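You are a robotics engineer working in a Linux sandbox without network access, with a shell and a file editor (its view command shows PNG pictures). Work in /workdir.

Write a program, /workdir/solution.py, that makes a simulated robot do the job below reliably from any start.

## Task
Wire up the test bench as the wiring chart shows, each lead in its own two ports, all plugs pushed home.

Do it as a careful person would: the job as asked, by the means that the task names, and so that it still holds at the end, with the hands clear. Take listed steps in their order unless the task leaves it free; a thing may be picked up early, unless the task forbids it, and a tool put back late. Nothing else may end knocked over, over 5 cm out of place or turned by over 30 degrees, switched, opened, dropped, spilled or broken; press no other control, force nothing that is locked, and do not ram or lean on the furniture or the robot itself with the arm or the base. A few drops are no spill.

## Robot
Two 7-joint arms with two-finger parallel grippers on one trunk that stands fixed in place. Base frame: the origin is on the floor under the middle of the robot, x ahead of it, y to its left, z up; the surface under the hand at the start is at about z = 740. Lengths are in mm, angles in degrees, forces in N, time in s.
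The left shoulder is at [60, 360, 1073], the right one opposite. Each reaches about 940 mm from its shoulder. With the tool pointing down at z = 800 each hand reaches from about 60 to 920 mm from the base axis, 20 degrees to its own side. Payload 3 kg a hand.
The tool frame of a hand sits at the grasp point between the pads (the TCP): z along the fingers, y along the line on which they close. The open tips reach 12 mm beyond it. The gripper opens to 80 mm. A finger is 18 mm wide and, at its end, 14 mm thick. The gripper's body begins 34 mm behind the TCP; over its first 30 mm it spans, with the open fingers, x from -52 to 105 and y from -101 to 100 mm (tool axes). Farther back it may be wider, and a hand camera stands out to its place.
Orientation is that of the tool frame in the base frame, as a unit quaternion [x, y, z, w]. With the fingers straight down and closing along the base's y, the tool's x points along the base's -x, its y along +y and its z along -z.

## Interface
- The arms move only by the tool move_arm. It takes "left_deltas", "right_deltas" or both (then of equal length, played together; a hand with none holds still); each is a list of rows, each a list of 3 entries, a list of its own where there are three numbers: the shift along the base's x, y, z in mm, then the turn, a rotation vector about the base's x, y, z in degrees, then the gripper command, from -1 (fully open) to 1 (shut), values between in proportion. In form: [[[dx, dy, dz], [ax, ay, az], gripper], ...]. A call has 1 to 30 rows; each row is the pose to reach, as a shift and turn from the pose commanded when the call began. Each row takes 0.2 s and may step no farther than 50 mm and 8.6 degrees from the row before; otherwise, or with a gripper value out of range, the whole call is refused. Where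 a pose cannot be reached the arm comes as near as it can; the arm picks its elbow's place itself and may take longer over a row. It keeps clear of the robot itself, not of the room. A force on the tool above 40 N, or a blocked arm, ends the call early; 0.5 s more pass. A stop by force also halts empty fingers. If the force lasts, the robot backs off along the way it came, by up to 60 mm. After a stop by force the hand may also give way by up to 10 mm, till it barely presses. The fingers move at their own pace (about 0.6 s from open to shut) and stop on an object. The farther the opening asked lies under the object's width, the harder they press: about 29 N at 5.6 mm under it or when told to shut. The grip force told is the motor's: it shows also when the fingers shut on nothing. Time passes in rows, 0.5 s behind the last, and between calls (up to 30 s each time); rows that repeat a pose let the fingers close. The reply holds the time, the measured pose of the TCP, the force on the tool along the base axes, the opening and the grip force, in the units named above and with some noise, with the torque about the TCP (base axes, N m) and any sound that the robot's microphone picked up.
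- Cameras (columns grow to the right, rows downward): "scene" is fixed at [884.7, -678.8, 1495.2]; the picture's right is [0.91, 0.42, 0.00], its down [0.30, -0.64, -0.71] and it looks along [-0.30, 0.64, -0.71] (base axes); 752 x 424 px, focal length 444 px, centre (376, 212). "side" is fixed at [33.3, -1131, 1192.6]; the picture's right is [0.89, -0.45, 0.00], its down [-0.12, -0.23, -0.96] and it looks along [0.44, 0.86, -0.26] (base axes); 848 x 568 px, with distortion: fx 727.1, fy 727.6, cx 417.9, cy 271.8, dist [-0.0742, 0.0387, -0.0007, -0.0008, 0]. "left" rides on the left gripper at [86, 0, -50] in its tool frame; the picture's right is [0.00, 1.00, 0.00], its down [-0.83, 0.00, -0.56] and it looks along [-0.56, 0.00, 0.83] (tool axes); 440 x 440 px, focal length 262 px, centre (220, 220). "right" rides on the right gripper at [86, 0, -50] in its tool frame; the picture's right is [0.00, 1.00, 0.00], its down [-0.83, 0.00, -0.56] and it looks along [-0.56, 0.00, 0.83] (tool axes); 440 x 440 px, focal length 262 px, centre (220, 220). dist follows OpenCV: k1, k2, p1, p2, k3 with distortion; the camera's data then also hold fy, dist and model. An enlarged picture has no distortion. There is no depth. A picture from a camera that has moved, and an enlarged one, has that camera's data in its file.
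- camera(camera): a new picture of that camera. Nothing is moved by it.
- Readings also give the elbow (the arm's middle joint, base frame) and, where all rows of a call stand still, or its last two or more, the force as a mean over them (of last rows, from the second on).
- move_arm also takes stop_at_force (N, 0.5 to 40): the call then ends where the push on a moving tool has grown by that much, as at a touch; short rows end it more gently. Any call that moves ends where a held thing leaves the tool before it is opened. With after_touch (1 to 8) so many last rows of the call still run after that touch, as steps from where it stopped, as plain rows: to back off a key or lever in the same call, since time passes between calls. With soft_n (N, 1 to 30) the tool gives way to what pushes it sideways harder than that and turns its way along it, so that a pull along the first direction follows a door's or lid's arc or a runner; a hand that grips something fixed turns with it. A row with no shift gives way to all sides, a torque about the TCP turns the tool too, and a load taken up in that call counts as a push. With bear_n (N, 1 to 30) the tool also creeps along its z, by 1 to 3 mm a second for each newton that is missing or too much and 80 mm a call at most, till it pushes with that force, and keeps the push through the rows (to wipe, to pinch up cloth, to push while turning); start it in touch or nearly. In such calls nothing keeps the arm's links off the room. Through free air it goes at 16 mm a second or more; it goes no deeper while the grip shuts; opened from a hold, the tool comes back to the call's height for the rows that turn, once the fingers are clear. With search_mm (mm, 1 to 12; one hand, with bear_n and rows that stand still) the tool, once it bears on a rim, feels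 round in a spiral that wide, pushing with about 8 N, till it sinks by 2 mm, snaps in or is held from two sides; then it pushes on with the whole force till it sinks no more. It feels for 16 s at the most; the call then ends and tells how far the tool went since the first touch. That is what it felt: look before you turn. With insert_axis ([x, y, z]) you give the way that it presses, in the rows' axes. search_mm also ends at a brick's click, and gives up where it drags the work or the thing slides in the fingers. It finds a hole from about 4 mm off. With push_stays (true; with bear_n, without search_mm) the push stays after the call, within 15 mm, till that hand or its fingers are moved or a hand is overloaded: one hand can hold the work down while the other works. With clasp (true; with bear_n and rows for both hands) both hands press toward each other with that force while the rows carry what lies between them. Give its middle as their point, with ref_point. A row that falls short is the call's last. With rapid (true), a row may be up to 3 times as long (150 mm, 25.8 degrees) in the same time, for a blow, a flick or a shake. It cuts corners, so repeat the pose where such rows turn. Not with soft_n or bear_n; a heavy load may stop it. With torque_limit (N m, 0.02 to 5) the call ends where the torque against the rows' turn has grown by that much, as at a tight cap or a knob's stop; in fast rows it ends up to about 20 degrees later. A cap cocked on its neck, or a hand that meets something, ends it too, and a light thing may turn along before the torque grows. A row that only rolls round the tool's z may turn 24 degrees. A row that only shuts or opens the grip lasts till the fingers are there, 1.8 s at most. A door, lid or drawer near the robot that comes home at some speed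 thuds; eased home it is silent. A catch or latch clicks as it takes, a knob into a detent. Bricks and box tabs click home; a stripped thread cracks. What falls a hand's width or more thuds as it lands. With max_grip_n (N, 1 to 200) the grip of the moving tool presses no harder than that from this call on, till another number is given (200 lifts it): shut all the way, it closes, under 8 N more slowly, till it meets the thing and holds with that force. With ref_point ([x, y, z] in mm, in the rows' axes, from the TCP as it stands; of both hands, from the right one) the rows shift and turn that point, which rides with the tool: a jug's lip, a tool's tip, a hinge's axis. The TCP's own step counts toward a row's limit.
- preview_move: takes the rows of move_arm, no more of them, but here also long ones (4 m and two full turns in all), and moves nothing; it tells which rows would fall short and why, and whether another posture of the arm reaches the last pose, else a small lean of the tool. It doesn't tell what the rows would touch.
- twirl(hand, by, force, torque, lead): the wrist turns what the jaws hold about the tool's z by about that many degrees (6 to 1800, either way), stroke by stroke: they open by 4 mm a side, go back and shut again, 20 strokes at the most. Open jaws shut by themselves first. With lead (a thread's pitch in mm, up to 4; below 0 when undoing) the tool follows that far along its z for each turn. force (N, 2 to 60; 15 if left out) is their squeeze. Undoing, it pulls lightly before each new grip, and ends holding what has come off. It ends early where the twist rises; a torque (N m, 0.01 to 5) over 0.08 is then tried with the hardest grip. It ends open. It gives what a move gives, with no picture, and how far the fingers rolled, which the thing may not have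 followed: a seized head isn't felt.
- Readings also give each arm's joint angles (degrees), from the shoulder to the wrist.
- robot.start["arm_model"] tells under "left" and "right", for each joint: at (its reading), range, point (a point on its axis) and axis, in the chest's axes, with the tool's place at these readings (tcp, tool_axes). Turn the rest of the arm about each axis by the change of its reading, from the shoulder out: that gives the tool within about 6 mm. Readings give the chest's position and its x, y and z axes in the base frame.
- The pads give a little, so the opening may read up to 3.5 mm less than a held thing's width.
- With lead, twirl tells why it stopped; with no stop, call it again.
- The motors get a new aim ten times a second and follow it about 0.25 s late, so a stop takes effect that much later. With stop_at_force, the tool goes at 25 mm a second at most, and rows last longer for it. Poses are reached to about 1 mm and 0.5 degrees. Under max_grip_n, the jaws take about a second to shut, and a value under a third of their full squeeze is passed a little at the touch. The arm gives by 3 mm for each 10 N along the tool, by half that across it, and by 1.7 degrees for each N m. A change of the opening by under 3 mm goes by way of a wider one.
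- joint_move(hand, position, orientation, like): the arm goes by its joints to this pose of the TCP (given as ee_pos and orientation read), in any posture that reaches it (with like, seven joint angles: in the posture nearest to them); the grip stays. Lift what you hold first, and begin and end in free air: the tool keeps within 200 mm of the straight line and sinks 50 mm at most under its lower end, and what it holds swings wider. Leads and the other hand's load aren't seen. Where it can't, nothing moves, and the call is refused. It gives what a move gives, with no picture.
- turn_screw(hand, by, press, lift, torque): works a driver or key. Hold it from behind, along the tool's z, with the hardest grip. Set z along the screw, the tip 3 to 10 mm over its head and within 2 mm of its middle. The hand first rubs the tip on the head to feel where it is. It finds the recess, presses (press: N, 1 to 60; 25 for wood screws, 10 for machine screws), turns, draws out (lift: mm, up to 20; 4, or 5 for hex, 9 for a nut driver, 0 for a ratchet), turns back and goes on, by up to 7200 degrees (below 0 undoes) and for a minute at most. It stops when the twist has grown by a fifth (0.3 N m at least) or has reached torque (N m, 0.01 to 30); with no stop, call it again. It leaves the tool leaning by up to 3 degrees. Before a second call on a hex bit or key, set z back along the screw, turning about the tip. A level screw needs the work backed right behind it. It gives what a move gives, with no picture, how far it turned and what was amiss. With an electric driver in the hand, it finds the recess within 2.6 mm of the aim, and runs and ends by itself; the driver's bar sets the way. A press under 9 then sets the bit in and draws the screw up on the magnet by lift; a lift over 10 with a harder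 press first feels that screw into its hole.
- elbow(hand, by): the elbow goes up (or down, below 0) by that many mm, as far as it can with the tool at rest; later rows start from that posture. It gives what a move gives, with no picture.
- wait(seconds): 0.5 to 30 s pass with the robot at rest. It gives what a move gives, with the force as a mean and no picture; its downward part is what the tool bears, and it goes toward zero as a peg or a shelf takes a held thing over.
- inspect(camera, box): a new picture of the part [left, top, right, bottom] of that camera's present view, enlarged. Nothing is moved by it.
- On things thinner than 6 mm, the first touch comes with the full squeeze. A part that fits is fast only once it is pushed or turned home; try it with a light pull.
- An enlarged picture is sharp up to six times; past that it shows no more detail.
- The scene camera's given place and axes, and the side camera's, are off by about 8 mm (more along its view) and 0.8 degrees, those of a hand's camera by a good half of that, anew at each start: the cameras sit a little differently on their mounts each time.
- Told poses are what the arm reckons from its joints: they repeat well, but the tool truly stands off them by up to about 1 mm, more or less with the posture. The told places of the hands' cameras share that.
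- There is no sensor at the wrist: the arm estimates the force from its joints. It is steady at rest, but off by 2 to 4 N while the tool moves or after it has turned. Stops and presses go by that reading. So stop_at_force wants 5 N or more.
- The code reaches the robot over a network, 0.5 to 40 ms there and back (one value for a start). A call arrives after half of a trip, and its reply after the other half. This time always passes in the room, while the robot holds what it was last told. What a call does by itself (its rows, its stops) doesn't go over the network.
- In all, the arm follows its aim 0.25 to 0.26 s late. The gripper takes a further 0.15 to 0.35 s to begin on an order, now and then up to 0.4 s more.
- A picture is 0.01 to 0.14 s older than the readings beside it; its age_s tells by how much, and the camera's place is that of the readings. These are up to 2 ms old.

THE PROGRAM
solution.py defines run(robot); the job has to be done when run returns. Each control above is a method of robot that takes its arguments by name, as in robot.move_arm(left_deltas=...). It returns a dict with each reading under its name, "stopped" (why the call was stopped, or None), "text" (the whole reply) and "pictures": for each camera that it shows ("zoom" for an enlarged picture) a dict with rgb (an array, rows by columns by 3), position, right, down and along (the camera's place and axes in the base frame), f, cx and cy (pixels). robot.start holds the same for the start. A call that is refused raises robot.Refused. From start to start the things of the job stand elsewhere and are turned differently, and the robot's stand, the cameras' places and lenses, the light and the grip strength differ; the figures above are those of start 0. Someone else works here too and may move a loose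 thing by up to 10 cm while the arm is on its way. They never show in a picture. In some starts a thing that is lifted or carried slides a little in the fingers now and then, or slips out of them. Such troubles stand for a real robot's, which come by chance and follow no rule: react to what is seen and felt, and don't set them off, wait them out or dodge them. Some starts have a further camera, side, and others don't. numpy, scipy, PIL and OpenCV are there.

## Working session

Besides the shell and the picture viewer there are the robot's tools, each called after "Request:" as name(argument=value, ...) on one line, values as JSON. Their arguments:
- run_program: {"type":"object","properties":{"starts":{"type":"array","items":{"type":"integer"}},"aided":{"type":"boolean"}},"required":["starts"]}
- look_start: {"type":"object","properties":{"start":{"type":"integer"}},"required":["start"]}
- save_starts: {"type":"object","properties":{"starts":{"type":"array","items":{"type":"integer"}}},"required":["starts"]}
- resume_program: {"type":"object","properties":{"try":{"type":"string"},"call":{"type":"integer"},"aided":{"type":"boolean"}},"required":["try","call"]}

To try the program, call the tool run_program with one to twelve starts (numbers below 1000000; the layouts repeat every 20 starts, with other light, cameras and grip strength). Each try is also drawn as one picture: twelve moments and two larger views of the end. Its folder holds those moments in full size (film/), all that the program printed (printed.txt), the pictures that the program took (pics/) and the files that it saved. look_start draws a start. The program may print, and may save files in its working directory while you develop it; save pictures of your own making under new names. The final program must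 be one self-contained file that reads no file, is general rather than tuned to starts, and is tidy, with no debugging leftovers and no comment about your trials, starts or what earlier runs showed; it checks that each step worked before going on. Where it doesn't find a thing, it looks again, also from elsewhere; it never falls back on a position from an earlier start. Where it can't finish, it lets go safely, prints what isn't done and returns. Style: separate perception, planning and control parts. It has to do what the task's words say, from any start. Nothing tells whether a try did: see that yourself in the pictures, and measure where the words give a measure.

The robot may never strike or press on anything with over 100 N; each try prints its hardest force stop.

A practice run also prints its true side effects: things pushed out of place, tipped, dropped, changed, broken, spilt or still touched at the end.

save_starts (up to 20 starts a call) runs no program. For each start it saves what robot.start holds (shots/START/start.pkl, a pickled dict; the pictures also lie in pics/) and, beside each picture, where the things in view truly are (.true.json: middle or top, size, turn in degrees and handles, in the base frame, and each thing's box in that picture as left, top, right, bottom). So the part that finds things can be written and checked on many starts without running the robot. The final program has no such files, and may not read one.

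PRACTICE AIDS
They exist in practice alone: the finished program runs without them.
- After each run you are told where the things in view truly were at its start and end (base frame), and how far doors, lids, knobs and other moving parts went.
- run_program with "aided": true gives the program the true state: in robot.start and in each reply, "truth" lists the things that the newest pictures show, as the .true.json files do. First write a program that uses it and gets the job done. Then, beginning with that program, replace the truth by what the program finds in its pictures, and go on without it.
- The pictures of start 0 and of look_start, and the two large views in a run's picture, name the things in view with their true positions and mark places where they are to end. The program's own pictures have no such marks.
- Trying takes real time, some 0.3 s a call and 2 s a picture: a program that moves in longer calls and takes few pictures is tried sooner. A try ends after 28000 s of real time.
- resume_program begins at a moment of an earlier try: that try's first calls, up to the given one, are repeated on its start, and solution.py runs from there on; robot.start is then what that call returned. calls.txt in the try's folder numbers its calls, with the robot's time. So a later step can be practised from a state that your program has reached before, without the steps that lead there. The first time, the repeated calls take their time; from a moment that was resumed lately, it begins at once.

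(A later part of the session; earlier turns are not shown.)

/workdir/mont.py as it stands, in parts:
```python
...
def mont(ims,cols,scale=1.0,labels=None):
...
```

View /workdir/v/a.png

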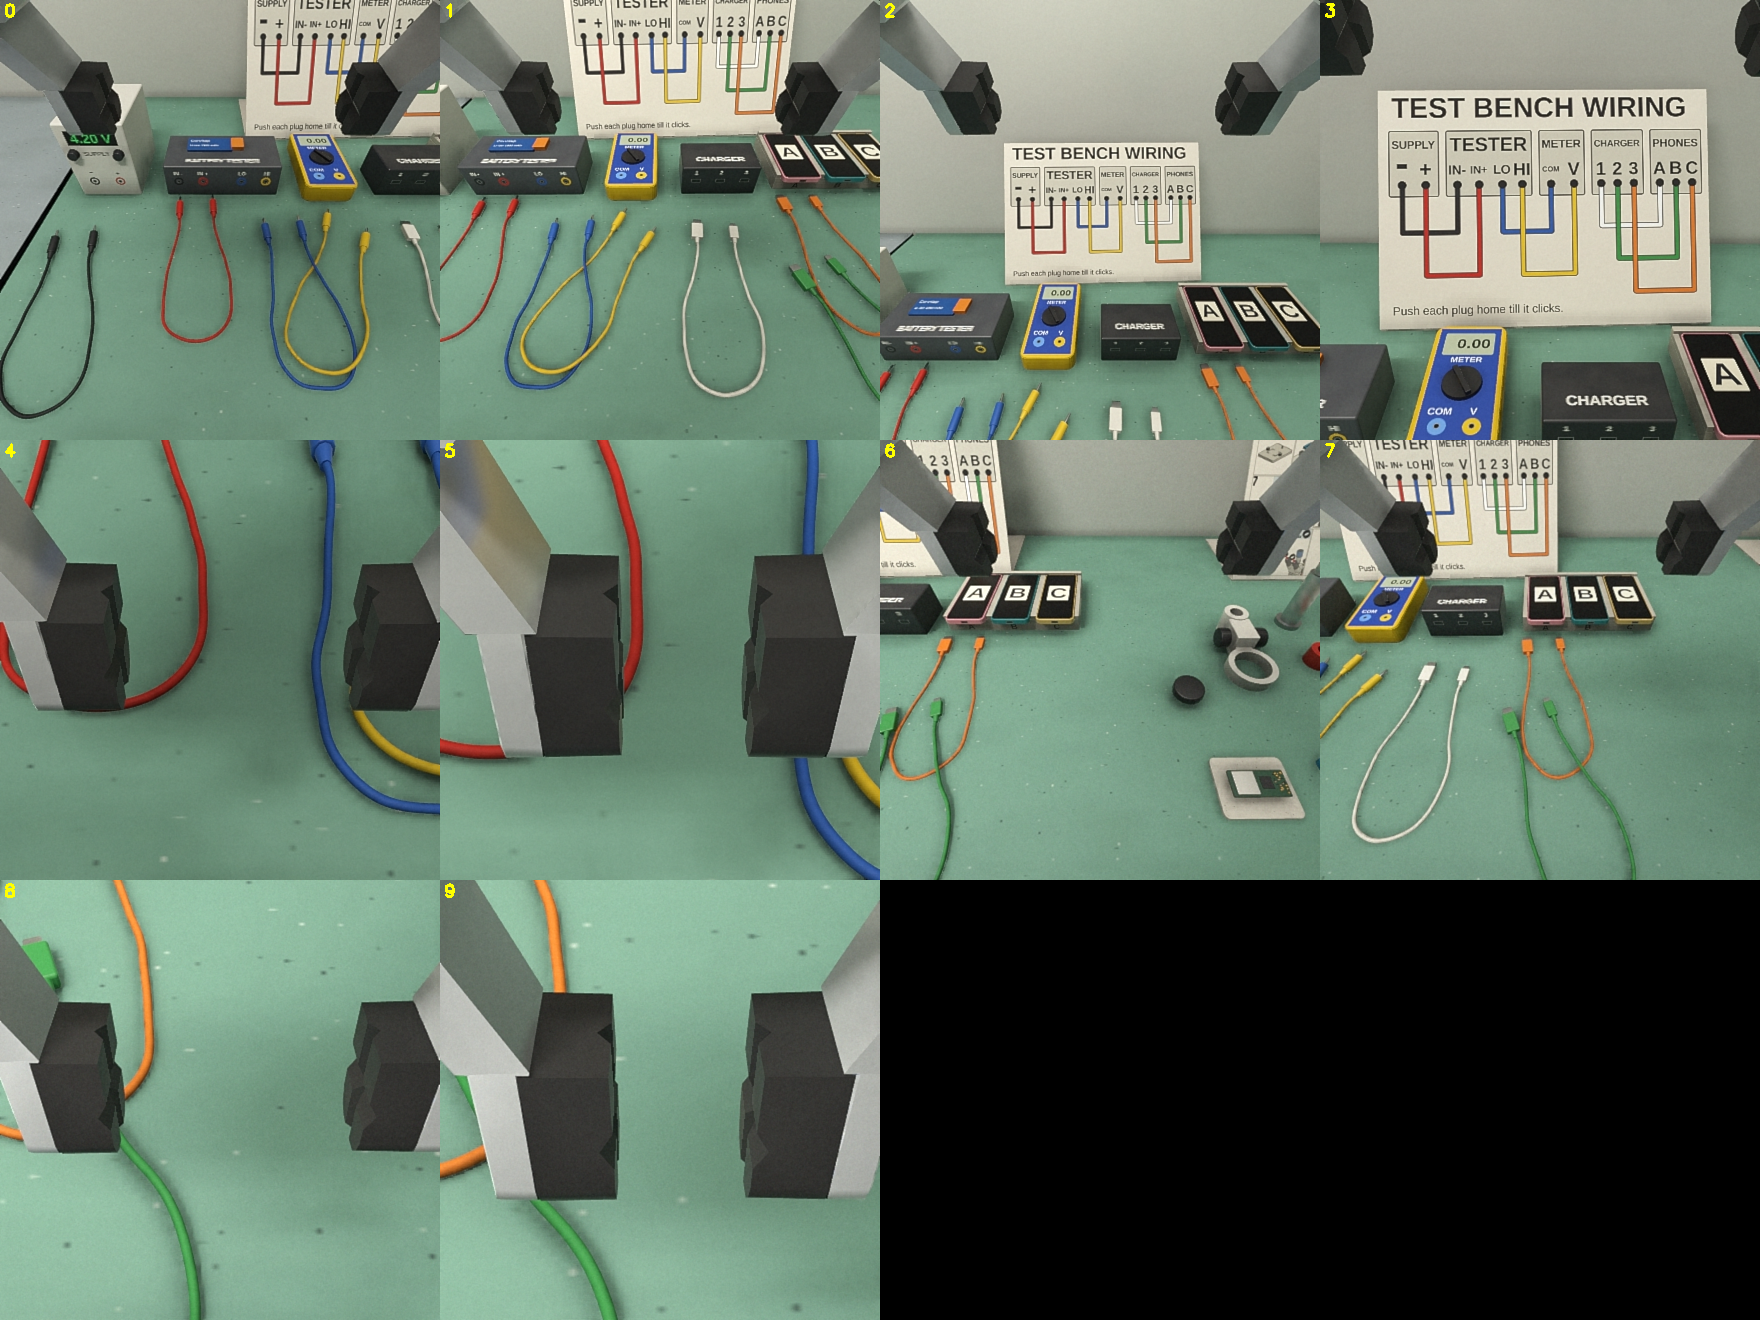

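View /workdir/v/b.png

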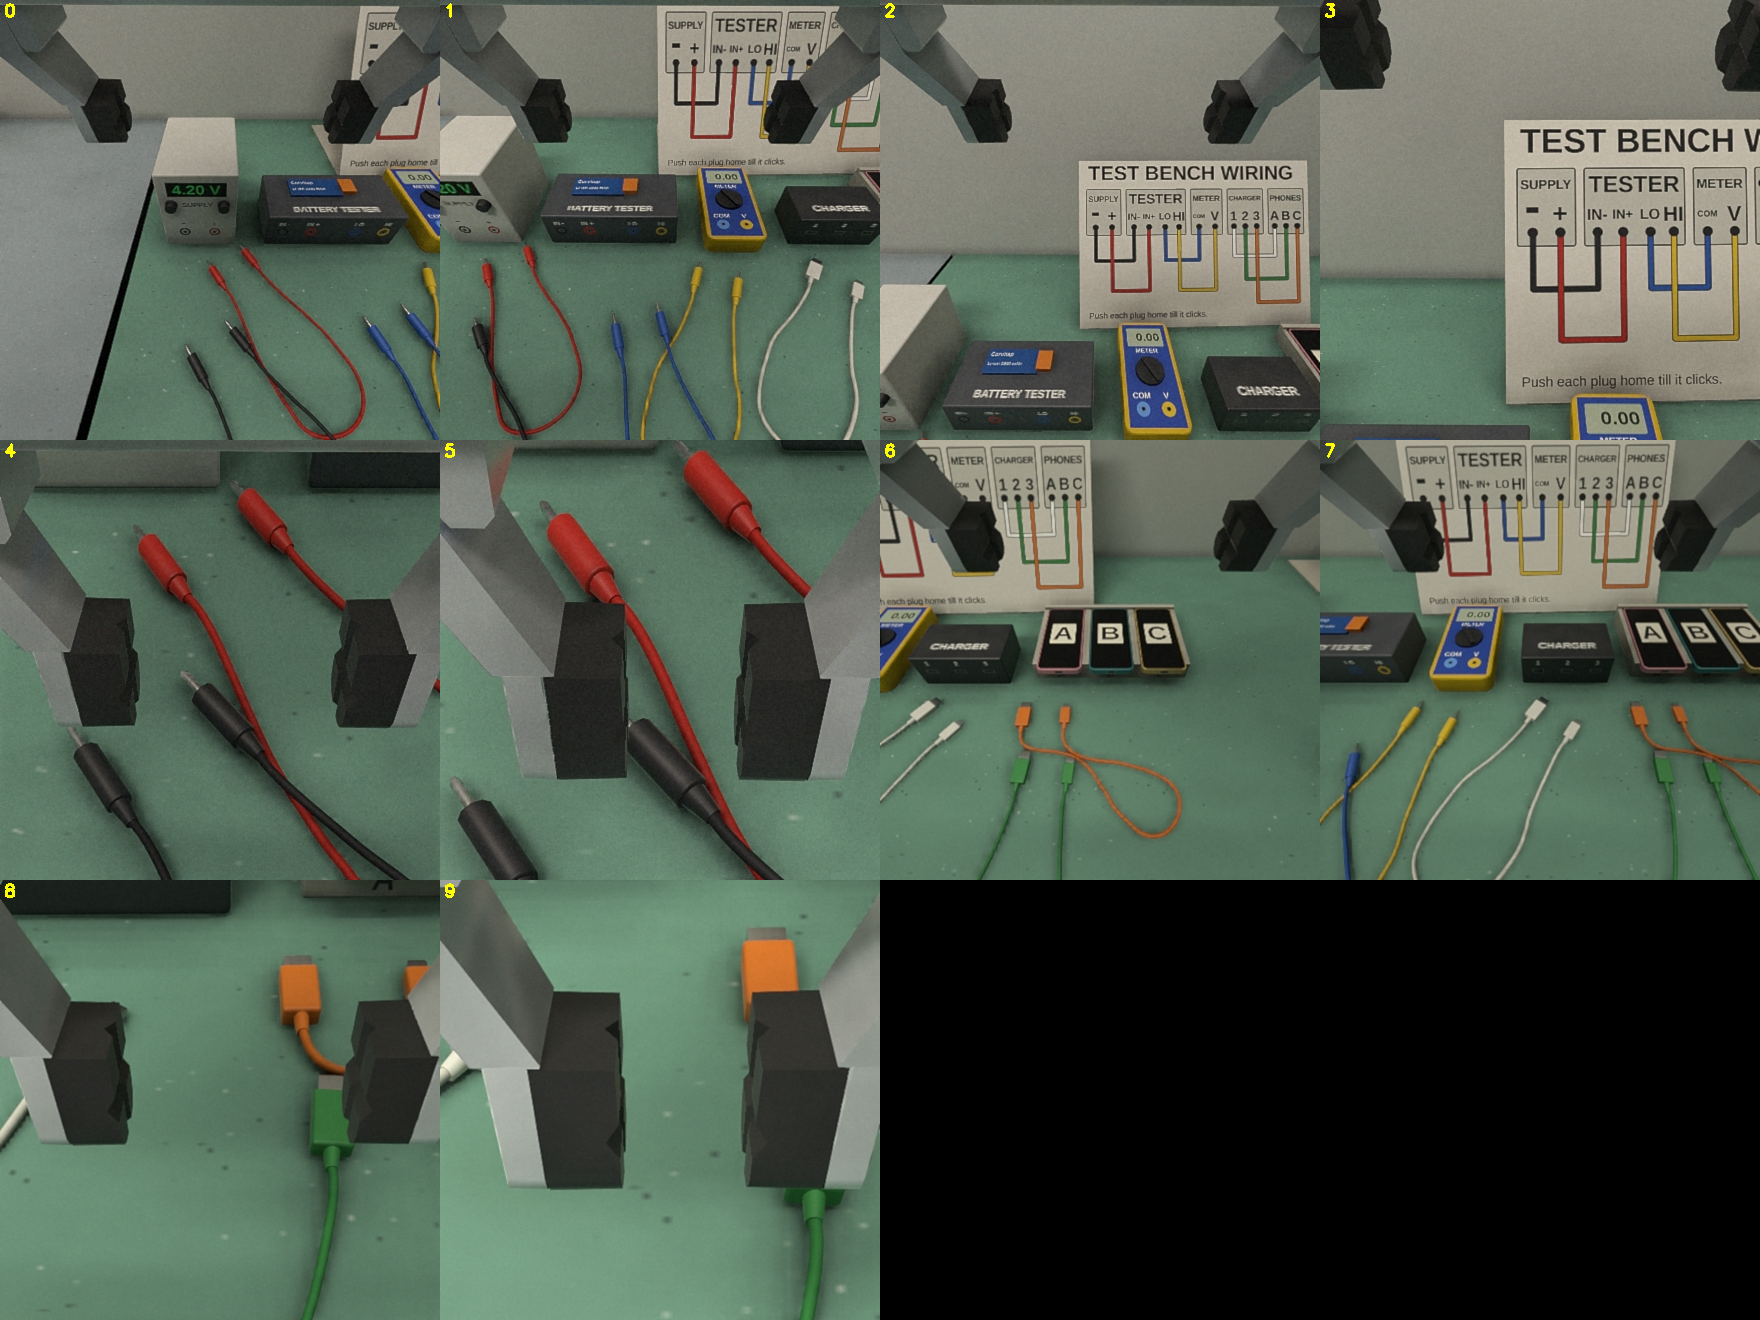

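```bash
cd /workdir; cat > data.py <<'E'
import pickle
def log(s): return pickle.load(open(f'runs/{"009" if s<10 else "010"}_start{s}/log.pkl','rb'))
E
python3 -c "
from data import *;from mont import mont;import cv2
for k,n in((0,'a'),(6,'b')):
    cv2.imwrite(f'v/{n}.png',mont([log(s)[k]['pic']['rgb'][::-1,::-1,::-1].copy() for s in range(20)],5,.85,list(range(20))))
"
```

```text
(no output)
```

View /workdir/v/a.png

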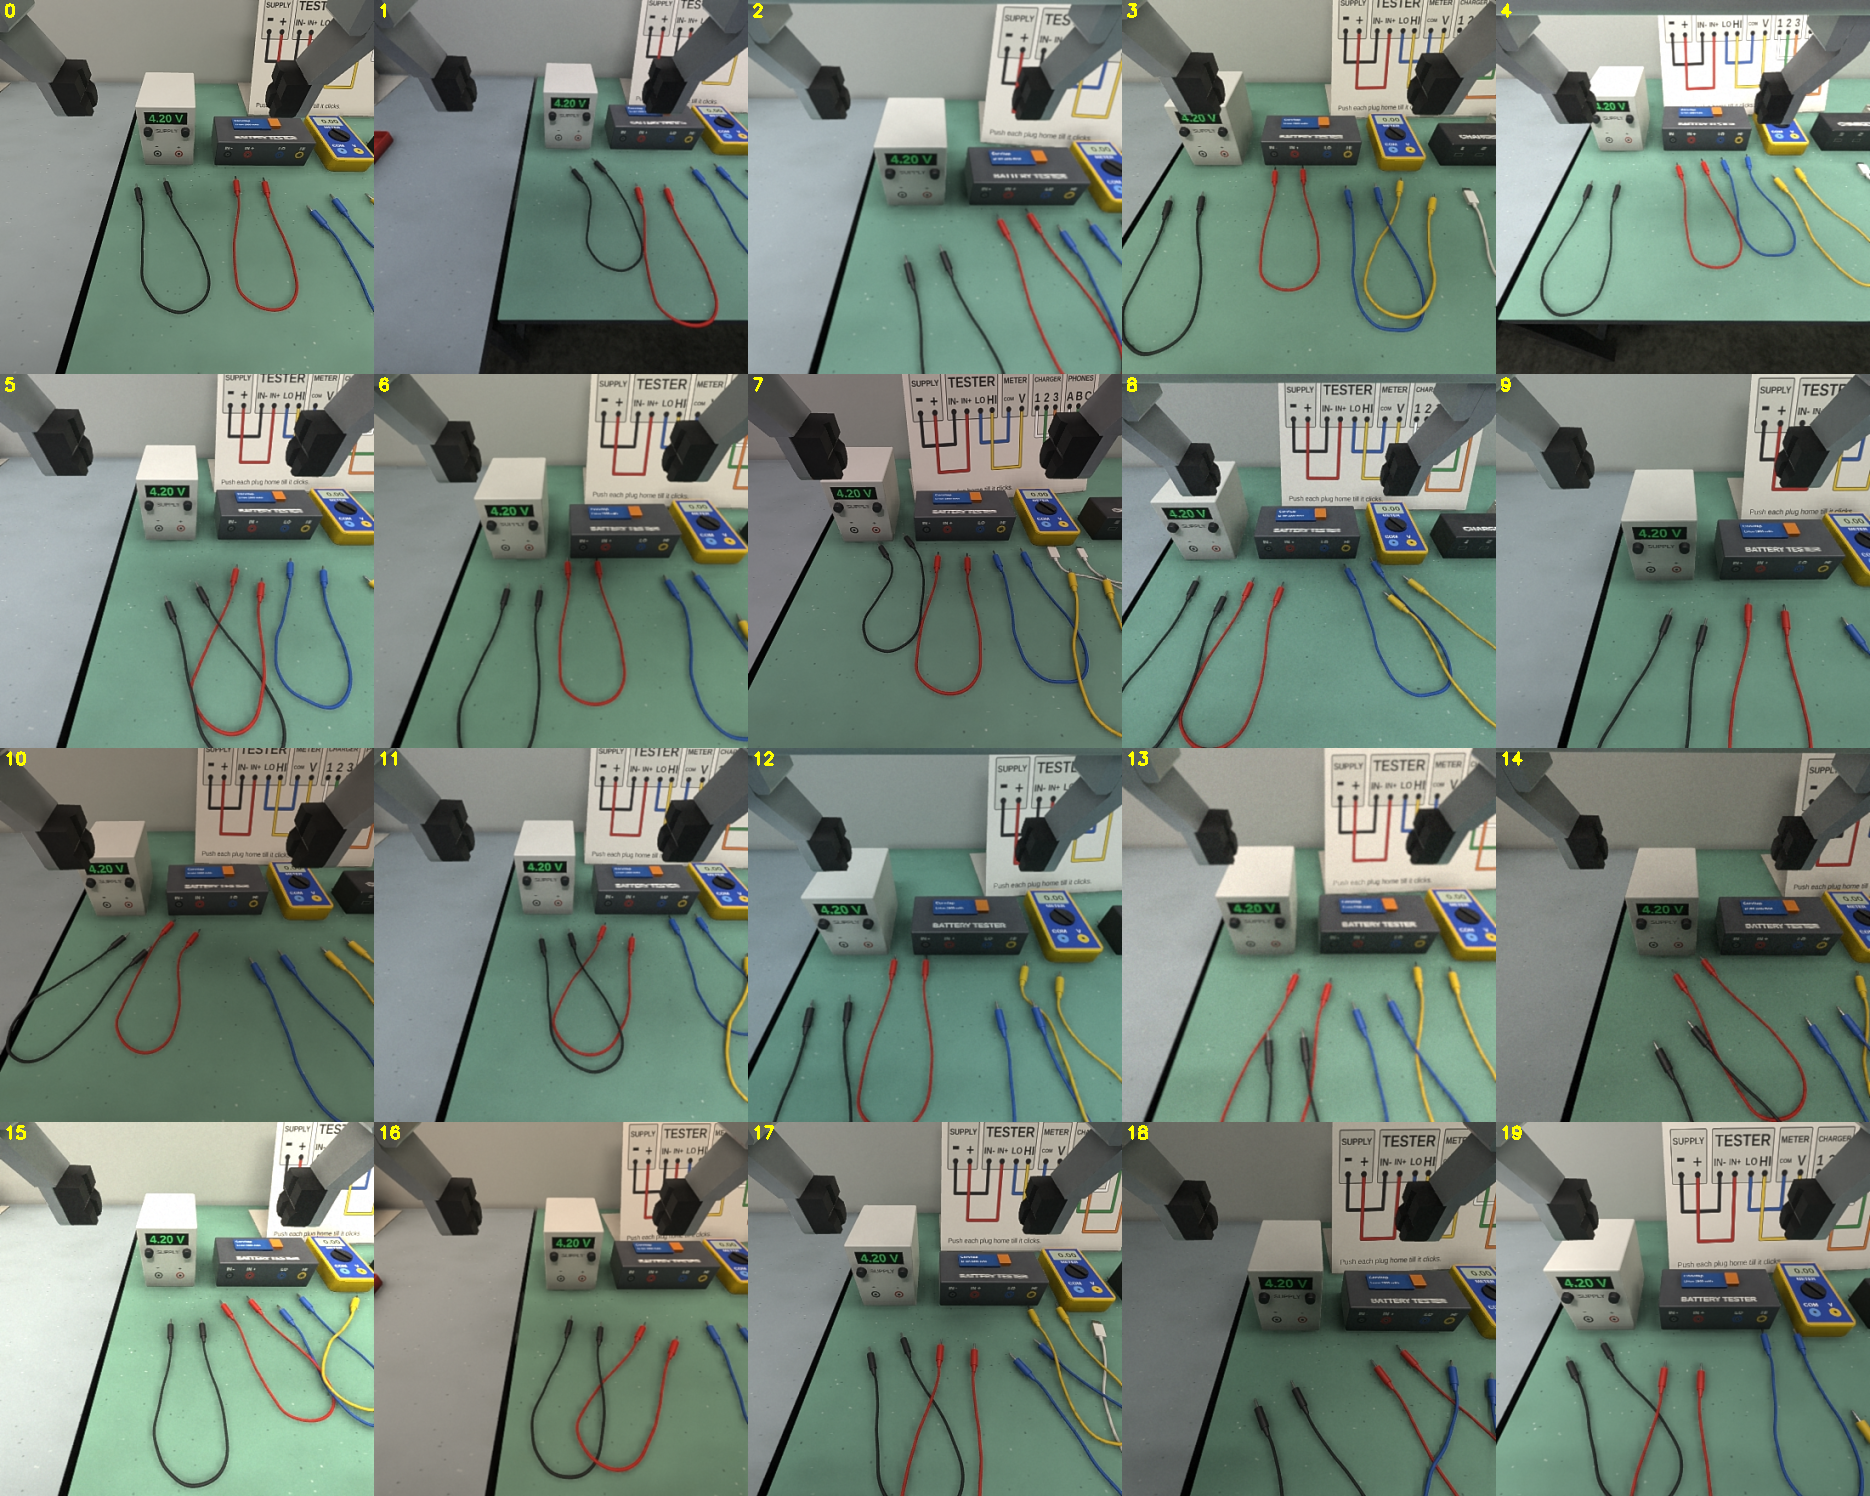

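View /workdir/v/b.png

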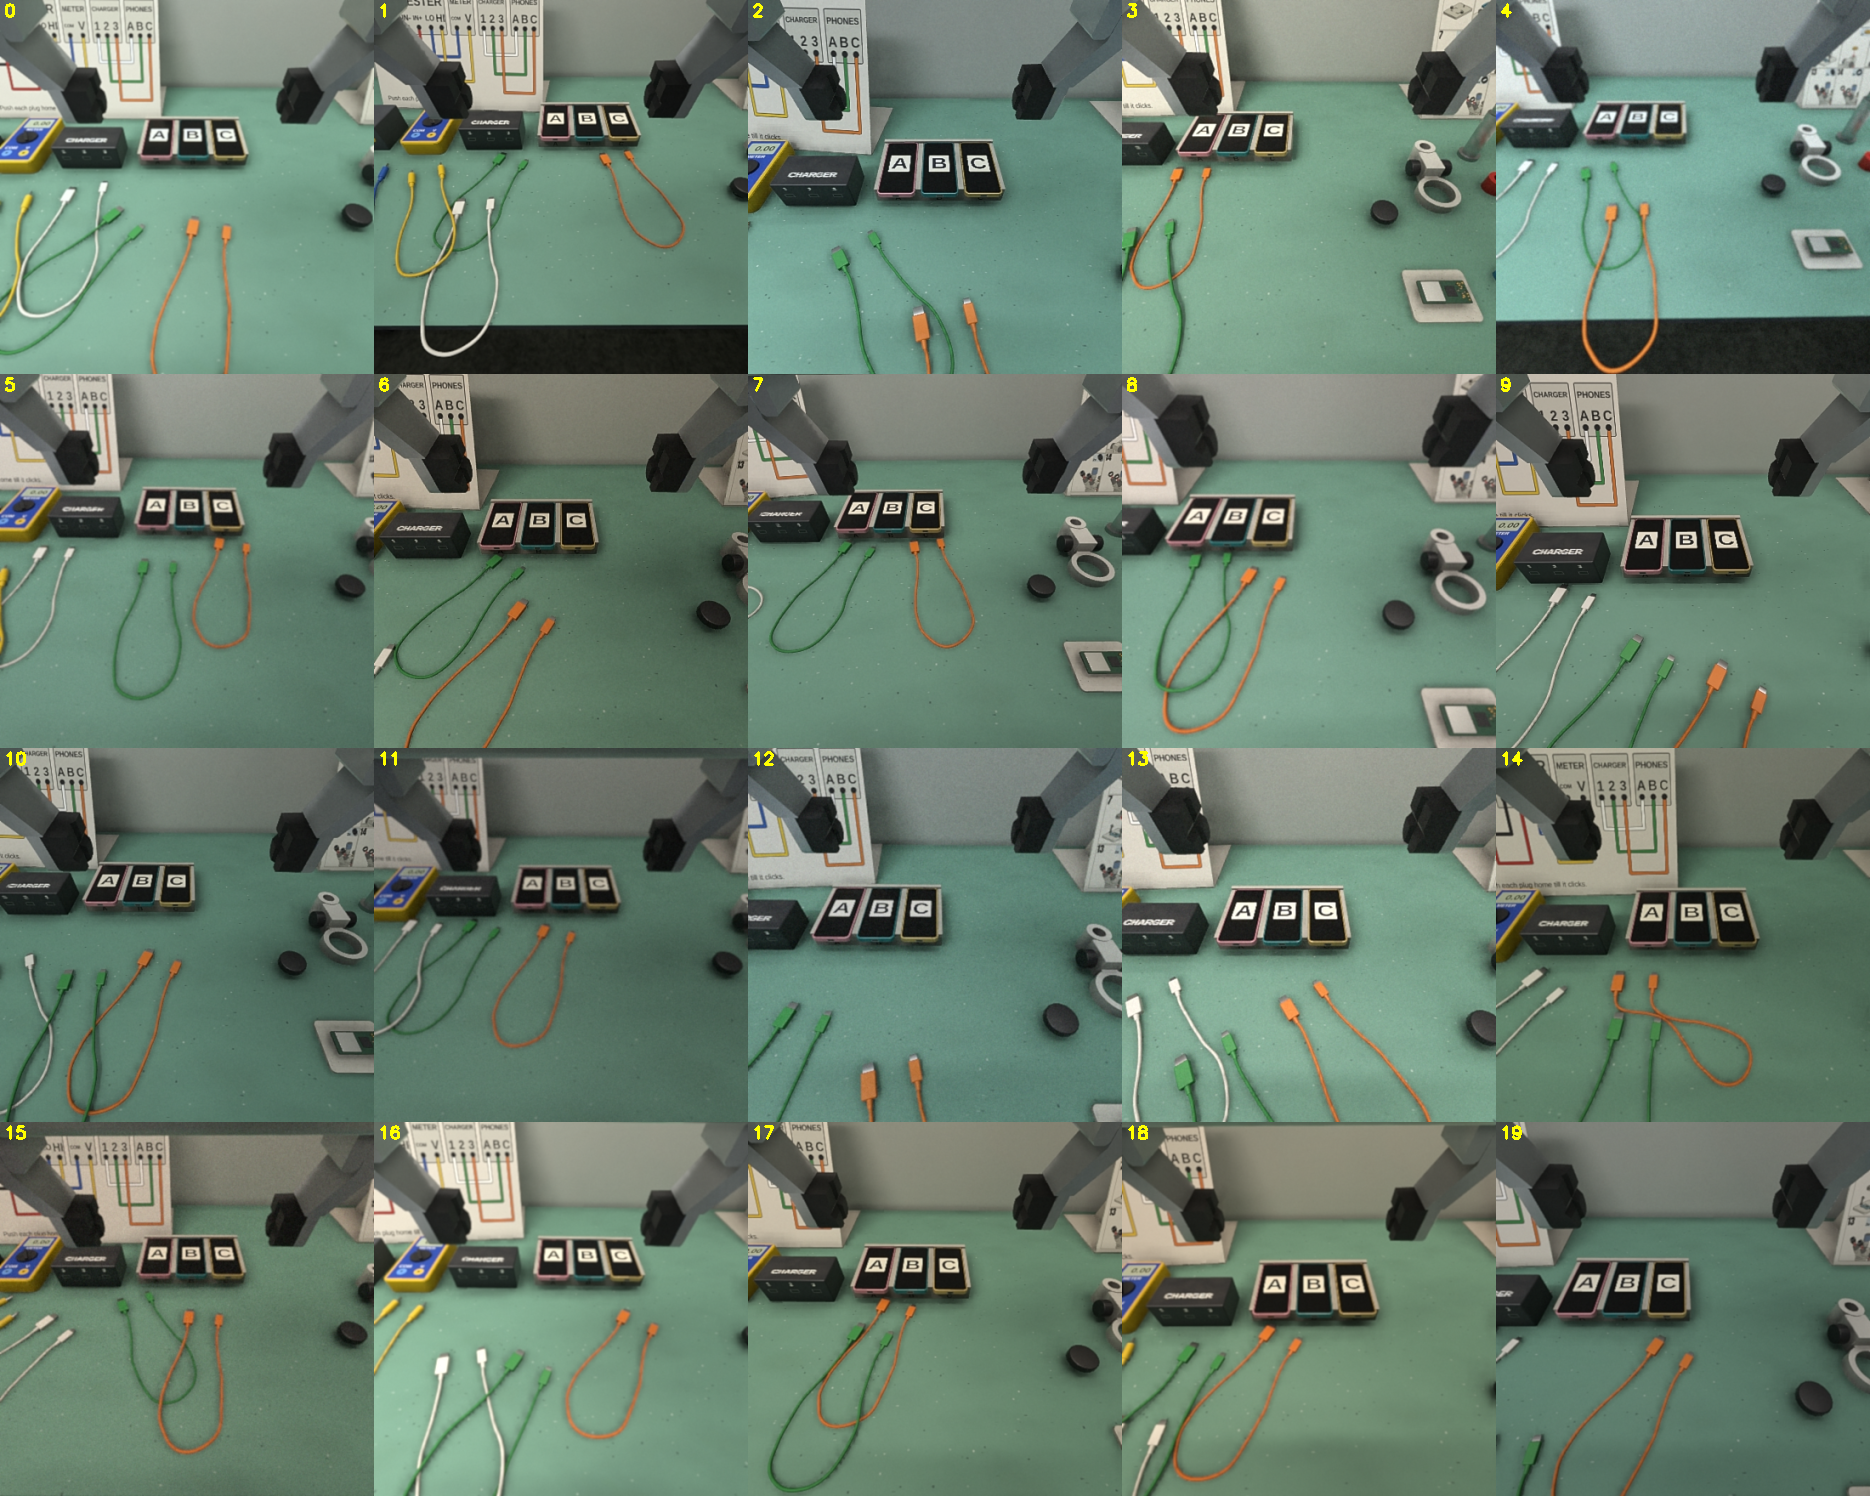

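```bash
cd /workdir; mkdir -p parts; cat > parts/a_base.py <<'E'
"""Wires the test bench as its chart shows.

Perception: each hand camera is calibrated on its own finger pads, then finds the devices, the
chart and the plugs. Planning: picks the next plug and a grasp that clears the bench. Control:
grasps, carries and presses each plug home, and checks every step.
Lengths are in mm, angles in degrees, all in the base frame unless named otherwise.
"""
import itertools
import re
from dataclasses import dataclass

import cv2
import numpy as np
from scipy import ndimage
from scipy.optimize import least_squares, linear_sum_assignment, minimize
from scipy.spatial import cKDTree
from scipy.spatial.transform import Rotation

# ----------------------------------------------------------------------------------------------
# Geometry
# ----------------------------------------------------------------------------------------------

TABLE = 740.0
UP = np.array([0.0, 0.0, 1.0])
CAMERA_AT = np.array([86.0, 0.0, -50.0])
CAMERA_AXES = np.array([[0.0, 1.0, 0.0], [-0.8269, 0.0, -0.5623], [-0.5623, 0.0, 0.8269]]).T
PAD_HALF, PAD_TOP, PAD_TIP, PAD_THICK = 9.0, -2.7, 12.4, 9.5


def vec(*values):
    return np.array(values, float)


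def turn(axis, degrees):
    return Rotation.from_euler(axis, degrees, degrees=True).as_matrix()


def heading(yaw):
    return vec(np.cos(np.radians(yaw)), np.sin(np.radians(yaw)), 0.0)


def wrap(degrees):
    return (degrees + 180.0) % 360.0 - 180.0


def tool_axes(yaw=0.0, tilt=0.0, flipped=False):
    """Fingers down, leaning forward by tilt; flipped puts the camera on the far side."""
    down = np.diag([1.0, -1.0, -1.0] if flipped else [-1.0, 1.0, -1.0])
    return turn("z", yaw) @ turn("y", -tilt) @ down


def corners(low, high):
    return np.array(list(itertools.product(*zip(low, high))), float)


@dataclass
class View:
    """A picture, its camera's pose, and the pose and opening of the hand that took it."""
    rgb: np.ndarray
    f: float
    centre: np.ndarray
    eye: np.ndarray
    axes: np.ndarray
    tcp: np.ndarray
    tool: np.ndarray
    width: float

    def project(self, points):
        local = (np.asarray(points, float) - self.eye) @ self.axes
        return self.centre + self.f * local[..., :2] / np.maximum(local[..., 2:], 1.0)

    def sample(self, points, image=None):
        """Values of the picture (or of an image of its size) at a grid of points; 0 outside."""
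        image = self.rgb if image is None else image
        pixels = self.project(points).astype(np.float32)
        return cv2.remap(image, pixels, None, cv2.INTER_LINEAR)


def make_view(picture, width, mount=np.zeros(6), shift=np.zeros(3)):
    """Corrects the told camera pose by the mount's error (tool mm, camera degrees)."""
    told = np.array([picture["right"], picture["down"], picture["along"]], float).T
    tool = Rotation.from_matrix(told @ CAMERA_AXES.T).as_matrix()
    tcp = np.array(picture["position"], float) - tool @ CAMERA_AT - shift
    axes = tool @ CAMERA_AXES @ Rotation.from_rotvec(mount[3:6], degrees=True).as_matrix()
    return View(np.ascontiguousarray(picture["rgb"]), picture["f"],
                vec(picture["cx"], picture["cy"]) - 0.5, tcp + tool @ (CAMERA_AT + mount[:3]),
                axes, tcp, tool, width)


def pick(image, pixels):
    """Bilinear values of a one-channel image at pixel positions of any shape."""
    return ndimage.map_coordinates(image, [pixels[..., 1], pixels[..., 0]], order=1, mode="nearest")

E
cat > t_cal.py <<'E'
exec(open('parts/a_base.py').read())
from data import *
import sys
def pad_edges(width,G):
    xa,za,xb,zb,th,th2,zn=G
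    P=[];N=[];K=[]
    for s in (-1,1):
        for t in np.linspace(0,1,10):
            y=s*(width/2+2.5+5.5*t)
            P+= [(xa,y,za),(xb,y,zb),(xb,s*(width/2+th),zn+1.5+(zb-zn-3)*t),(xa+1.5+(xb-xa-3)*t,s*(width/2+th2),za+(zn-za)*(1.5+(xb-xa-3)*t)/(xb-xa))]
            N+= [(-.6,0,-.8),(.6,0,.8),(0,s,0),(0,s,0)];K+=[0,1,2,3]
    return np.array(P),np.array(N),np.array(K)
def tproj(pic,P,m):
    A=CAMERA_AXES@Rotation.from_rotvec(m[3:6],degrees=True).as_matrix()
    l=(P-CAMERA_AT-m[...,:3])@A
    return vec(pic['cx'],pic['cy'])-.5+pic['f']*l[...,:2]/l[...,2:]
def grey(pic): return cv2.GaussianBlur(pic['rgb'].astype(np.float32).mean(2),(0,0),.8)
def coarse(shots,G):
    g=np.arange(-16,16.1,1.0);D=np.array(list(itertools.product(g,g,g)))[:,None,:]
    sc=-(D[:,0]**2).sum(1)/2000
    for pic,w in shots:
        P,N,K=pad_edges(w,G);P=P[np.arange(80)//4%3==0];N=N[np.arange(80)//4%3==0];im=np.log(grey(pic)+10)
        def at(Q):
            l=(Q-CAMERA_AT-D)@CAMERA_AXES
            return pick(im,vec(pic['cx'],pic['cy'])-.5+pic['f']*l[...,:2]/l[...,2:])
        i=at(P-1.2*N);sc=sc+np.clip(at(P+1.2*N)-i,-.5,.5).mean(1)-.3*i.mean(1)
    return np.r_[D[sc.argmax(),0],0,0,0]
def measure(pic,w,G,m,reach):
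    P,N,K=pad_edges(w,G);im=grey(pic)
    u=tproj(pic,P,m);T=np.where((K<2)[:,None],[0,1,0],np.where((K==2)[:,None],[0,0,1],[1,0,0]))
    t=tproj(pic,P+.1*T,m)-u;n=np.c_[-t[:,1],t[:,0]];n/=np.linalg.norm(n,axis=1)[:,None]
    n*=np.sign(((tproj(pic,P+N,m)-u)*n).sum(1))[:,None]
    px=pic['f']/95
    s=np.arange(-reach*px-1,reach*px+1.01,.25);pr=pick(im,u[:,None]+s[None,:,None]*n[:,None])
    d=ndimage.gaussian_filter1d(pr,4,axis=1,order=1,mode='nearest');k=np.clip(d.argmax(1),1,len(s)-2);r=np.arange(len(k))
    a,b,c=d[r,k-1],d[r,k],d[r,k+1];off=s[k]+.25*np.clip(.5*(a-c)/np.minimum(a-2*b+c,-1e-6),-1,1)
    ok=(b>.6)&(k>1)&(k<len(s)-2)&(u>3).all(1)&(u<436).all(1)
    return u+off[:,None]*n,n,ok,px
def resid(shots,M,G,m):
    out=[]
    for (pic,w),(q,n,ok,px) in zip(shots,M):
        P,N,K=pad_edges(w,G);out.append((((tproj(pic,P,m)-q)*n).sum(1)/px-m[6]/px)*ok)
    return np.array(out)
def fit(shots,G):
    m=np.r_[coarse(shots,G),0]
    for reach in (2,1.2,.8):
        M=[measure(p,w,G,m,reach) for p,w in shots]
        m=least_squares(lambda m:np.r_[resid(shots,M,G,m).ravel()/.15,m[:3]/6,m[3:6]/.5,m[6]],m,loss='soft_l1').x
    return m,M
if __name__=='__main__':
    G=np.array([-9,-2.7,9,12.4,9.5,9.5,-2.7]);C=[]
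    for s in range(20):
        L=log(s)
        for side,ks in(('left',(4,5,2)),('right',(8,9,6))):
            C.append([(L[k]['pic'],L[k]['st'][side+'_width']) for k in ks])
    F=[fit(c,G) for c in C]
    for c,(m,M) in zip(C,F):
        r=resid(c,M,G,m);print(m.round(2),[w for p,w in c],[int(x[2].sum()) for x in M],np.median(abs(r),axis=1).round(3))
    ms=np.array([m for m,M in F]);print(ms.mean(0).round(2),ms.std(0).round(2))
    R=np.array([resid(c,M,G,m) for c,(m,M) in zip(C,F)]);print(np.median(R,axis=0).reshape(3,2,10,4).mean(1).transpose(0,2,1).round(2))
    pickle.dump(F,open('calF.pkl','wb'))
E
time python3 t_cal.py
```

```text
[ 1.32 -1.69 -3.22  1.53 -0.49 -0.26  0.19] [40.1, 16.0, 80.0] [80, 63, 80] [0.127 0.049 0.127]
[-0.75  1.82 -3.38  0.75  0.11 -0.09  0.53] [40.1, 16.0, 80.0] [80, 71, 80] [0.1   0.055 0.106]
[ 4.24 -0.46 -3.96  1.78 -0.27 -0.61  0.31] [40.1, 16.0, 79.9] [80, 68, 80] [0.11  0.063 0.127]
[-0.74 -1.42 -1.81  1.31  0.09  0.27  0.44] [40.1, 16.0, 79.9] [80, 63, 80] [0.104 0.034 0.155]
[ 4.05 -2.13 -6.72  1.33  0.07 -0.21  0.47] [40.0, 16.0, 79.9] [80, 73, 80] [0.132 0.059 0.131]
[ 1.49 -3.07 -4.91  1.49  0.12  0.17  0.35] [40.0, 16.0, 79.9] [80, 64, 80] [0.131 0.055 0.144]
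[-4.86  2.93  2.54  1.77  0.11 -0.13  0.31] [40.0, 16.0, 80.1] [76, 64, 80] [0.164 0.083 0.169]
[-6.57  3.2   4.12  1.53 -0.24  0.33  0.43] [40.0, 16.0, 80.1] [75, 64, 80] [0.101 0.042 0.226]
[ 5.1  -3.98 -9.93  1.33  0.02 -0.08  0.18] [40.2, 16.0, 80.0] [80, 75, 80] [0.153 0.091 0.137]
[ 8.31 -3.4  -0.11  1.09 -0.75  0.49  0.35] [40.2, 16.0, 80.0] [80, 75, 80] [0.062 0.073 0.119]
[-4.51  1.49 10.28  0.71 -0.26 -0.08  0.08] [40.2, 16.0, 80.0] [75, 64, 80] [0.057 0.053 0.112]
[ 5.81 -2.74 -3.82  1.29 -0.33 -0.54  0.47] [40.2, 16.0, 80.0] [80, 73, 80] [0.073 0.061 0.145]
[-1.43  4.29  4.22  1.19  0.31  0.01  0.32] [40.0, 15.9, 79.9] [63, 63, 80] [0.083 0.068 0.103]
[-2.36 -0.89 -1.42  1.72  0.03  0.19  0.51] [40.0, 15.9, 79.9] [80, 64, 80] [0.123 0.057 0.115]
[-5.24  3.57  9.8   0.56  0.13  0.15  0.04] [40.0, 16.0, 79.9] [62, 64, 80] [0.047 0.043 0.08 ]
[ 2.39  2.28 -4.58  0.89  0.21  0.45  0.3 ] [40.0, 16.0, 79.9] [80, 72, 80] [0.125 0.052 0.131]
[ 4.78 -4.1  -7.59  0.96 -0.06  0.04  0.17] [39.9, 16.1, 80.1] [80, 71, 80] [0.202 0.049 0.122]
[-7.14  4.32 14.44  1.44 -0.    0.    0.3 ] [39.9, 16.1, 80.1] [58, 57, 80] [0.044 0.025 0.108]
[-4.05  1.01  2.36  1.65  0.02  0.24  0.32] [40.0, 16.1, 80.0] [80, 64, 80] [0.165 0.045 0.124]
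[-3.25  0.6  -2.1   1.34 -0.5   0.36  0.51] [40.0, 16.1, 80.0] [80, 67, 80] [0.153 0.044 0.12 ]
[-10.2    1.01   5.17   1.22   0.38   0.29   0.35] [40.0, 16.1, 80.1] [75, 64, 80] [0.123 0.051 0.172]
[-5.42 -2.99 -1.22  1.57  0.09 -0.24  0.53] [40.0, 16.1, 80.1] [80, 63, 80] [0.164 0.05  0.226]
[-4.71  0.9   3.52  1.43  0.56 -0.36  0.53] [39.9, 15.8, 79.9] [80, 58, 80] [0.146 0.063 0.162]
[ 2.87  0.22 -7.26  1.03  0.12 -0.06  0.74] [39.9, 15.8, 79.9] [80, 73, 80] [0.114 0.063 0.125]
[ 1.93 -1.24 -6.45  1.15  0.22 -0.15  0.38] [40.0, 16.0, 80.0] [80, 73, 80] [0.165 0.079 0.15 ]
[ 6.15 -4.14 -0.48  1.42  0.12 -0.04  0.42] [40.0, 16.0, 80.0] [80, 65, 80] [0.104 0.044 0.078]
[ 1.53  4.63 -3.67  1.68  0.71 -0.19  0.52] [40.0, 16.1, 80.1] [80, 69, 80] [0.149 0.053 0.158]
[-6.06 -1.24  8.78  1.26  0.06  0.23  0.19] [40.0, 16.1, 80.1] [73, 64, 80] [0.085 0.042 0.119]
[ 1.91  2.89 -7.08  1.8   0.11 -0.33  0.51] [39.9, 16.1, 80.1] [80, 64, 80] [0.185 0.05  0.133]
[-2.1   2.36  1.83  1.64  0.5   0.    0.51] [39.9, 16.1, 80.1] [80, 61, 78] [0.147 0.03  0.106]
[ 2.48  1.43  2.45  1.63 -0.27 -0.37  0.19] [40.0, 16.0, 80.0] [80, 65, 80] [0.115 0.057 0.125]
[ 2.21 -1.82 -8.92  1.68  0.34  0.09  0.7 ] [40.0, 16.0, 80.0] [80, 73, 80] [0.127 0.05  0.144]
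[ 1.8   3.71 -0.63  1.07 -0.29 -0.02  0.31] [40.0, 16.0, 80.0] [79, 65, 80] [0.115 0.055 0.098]
[-1.22 -2.42 -4.1   1.27 -0.2  -0.42  0.64] [40.0, 16.0, 80.0] [80, 72, 80] [0.157 0.056 0.177]
[ 0.88 -1.14 -0.19  1.5  -0.01 -0.12  0.21] [39.9, 16.0, 80.2] [78, 63, 80] [0.137 0.062 0.156]
[ 6.63 -2.09 -2.98  1.93 -0.28 -0.28  0.15] [39.9, 16.0, 80.2] [80, 75, 80] [0.163 0.085 0.09 ]
[-3.69 -2.37  0.46  1.34  0.52 -0.47  0.29] [40.0, 16.1, 80.1] [80, 65, 80] [0.139 0.037 0.166]
[ 3.92 -1.94 -7.43  1.79  0.05  0.33  0.64] [40.0, 16.1, 80.1] [79, 70, 80] [0.149 0.058 0.111]
[-5.27  3.45  2.24  1.3  -0.25  0.13  0.41] [40.0, 15.9, 79.9] [75, 64, 80] [0.127 0.059 0.15 ]
[-3.79 -0.6   6.06  1.6  -0.47  0.27  0.38] [40.0, 15.9, 79.9] [80, 64, 80] [0.081 0.044 0.135]
[-0.34  0.01 -0.64  1.37  0.01 -0.03  0.38] [4.41 2.6  5.56 0.32 0.31 0.27 0.16]
[[[ 0.05  0.03  0.02 -0.   -0.02 -0.04 -0.05 -0.07 -0.09 -0.1 ]
  [ 0.09  0.08  0.07  0.06  0.04  0.03  0.02  0.01  0.   -0.01]
  [-0.12 -0.13 -0.15 -0.17 -0.18 -0.19 -0.2  -0.2  -0.22 -0.22]
  [ 0.81  0.81  0.8   0.8   0.8   0.78  0.76  0.74  0.67  0.54]]

 [[ 0.05  0.03  0.01 -0.   -0.02 -0.04 -0.06 -0.07 -0.09 -0.11]
  [ 0.1   0.08  0.07  0.06  0.06  0.05  0.03  0.02  0.01 -0.  ]
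  [-0.05 -0.06 -0.06 -0.07 -0.09 -0.09 -0.09 -0.11 -0.11 -0.12]
  [ 0.    0.    0.    0.    0.    0.    0.   -0.15  0.16  0.6 ]]

 [[ 0.02  0.   -0.01 -0.03 -0.05 -0.06 -0.08 -0.1  -0.11 -0.12]
  [ 0.11  0.11  0.09  0.08  0.07  0.06  0.04  0.03  0.03  0.02]
  [-0.33 -0.35 -0.36 -0.37 -0.37 -0.37 -0.38 -0.4  -0.37 -0.33]
  [ 0.41  0.4   0.35  0.31  0.27  0.24  0.21  0.17  0.12  0.03]]]
real	0m39.972s
user	0m34.834s
sys	0m5.138s
```

```bash
cd /workdir; cat > t1.py <<'E'
from t_cal import *
F=pickle.load(open('calF.pkl','rb'));G=np.array([-9,-2.7,9,12.4,9.5,9.5,-2.7])
out=[]
for s,k in((3,4),(3,5)):
    L=log(s)[k];pic=L['pic'];m=F[2*s][0]
    im=cv2.resize((255*(pic['rgb']/255.)**.6).astype(np.uint8)[...,::-1],None,fx=2,fy=2,interpolation=cv2.INTER_CUBIC)
    for u in tproj(pic,pad_edges(L['st']['left_width'],G)[0],m): cv2.circle(im,tuple(np.round(u*2+.5).astype(int)),1,(0,0,255),-1)
    out.append(im[::-1,::-1])
cv2.imwrite('v/a.png',np.hstack(out)[100:750])
E
python3 t1.py
```

```text
(no output)
```

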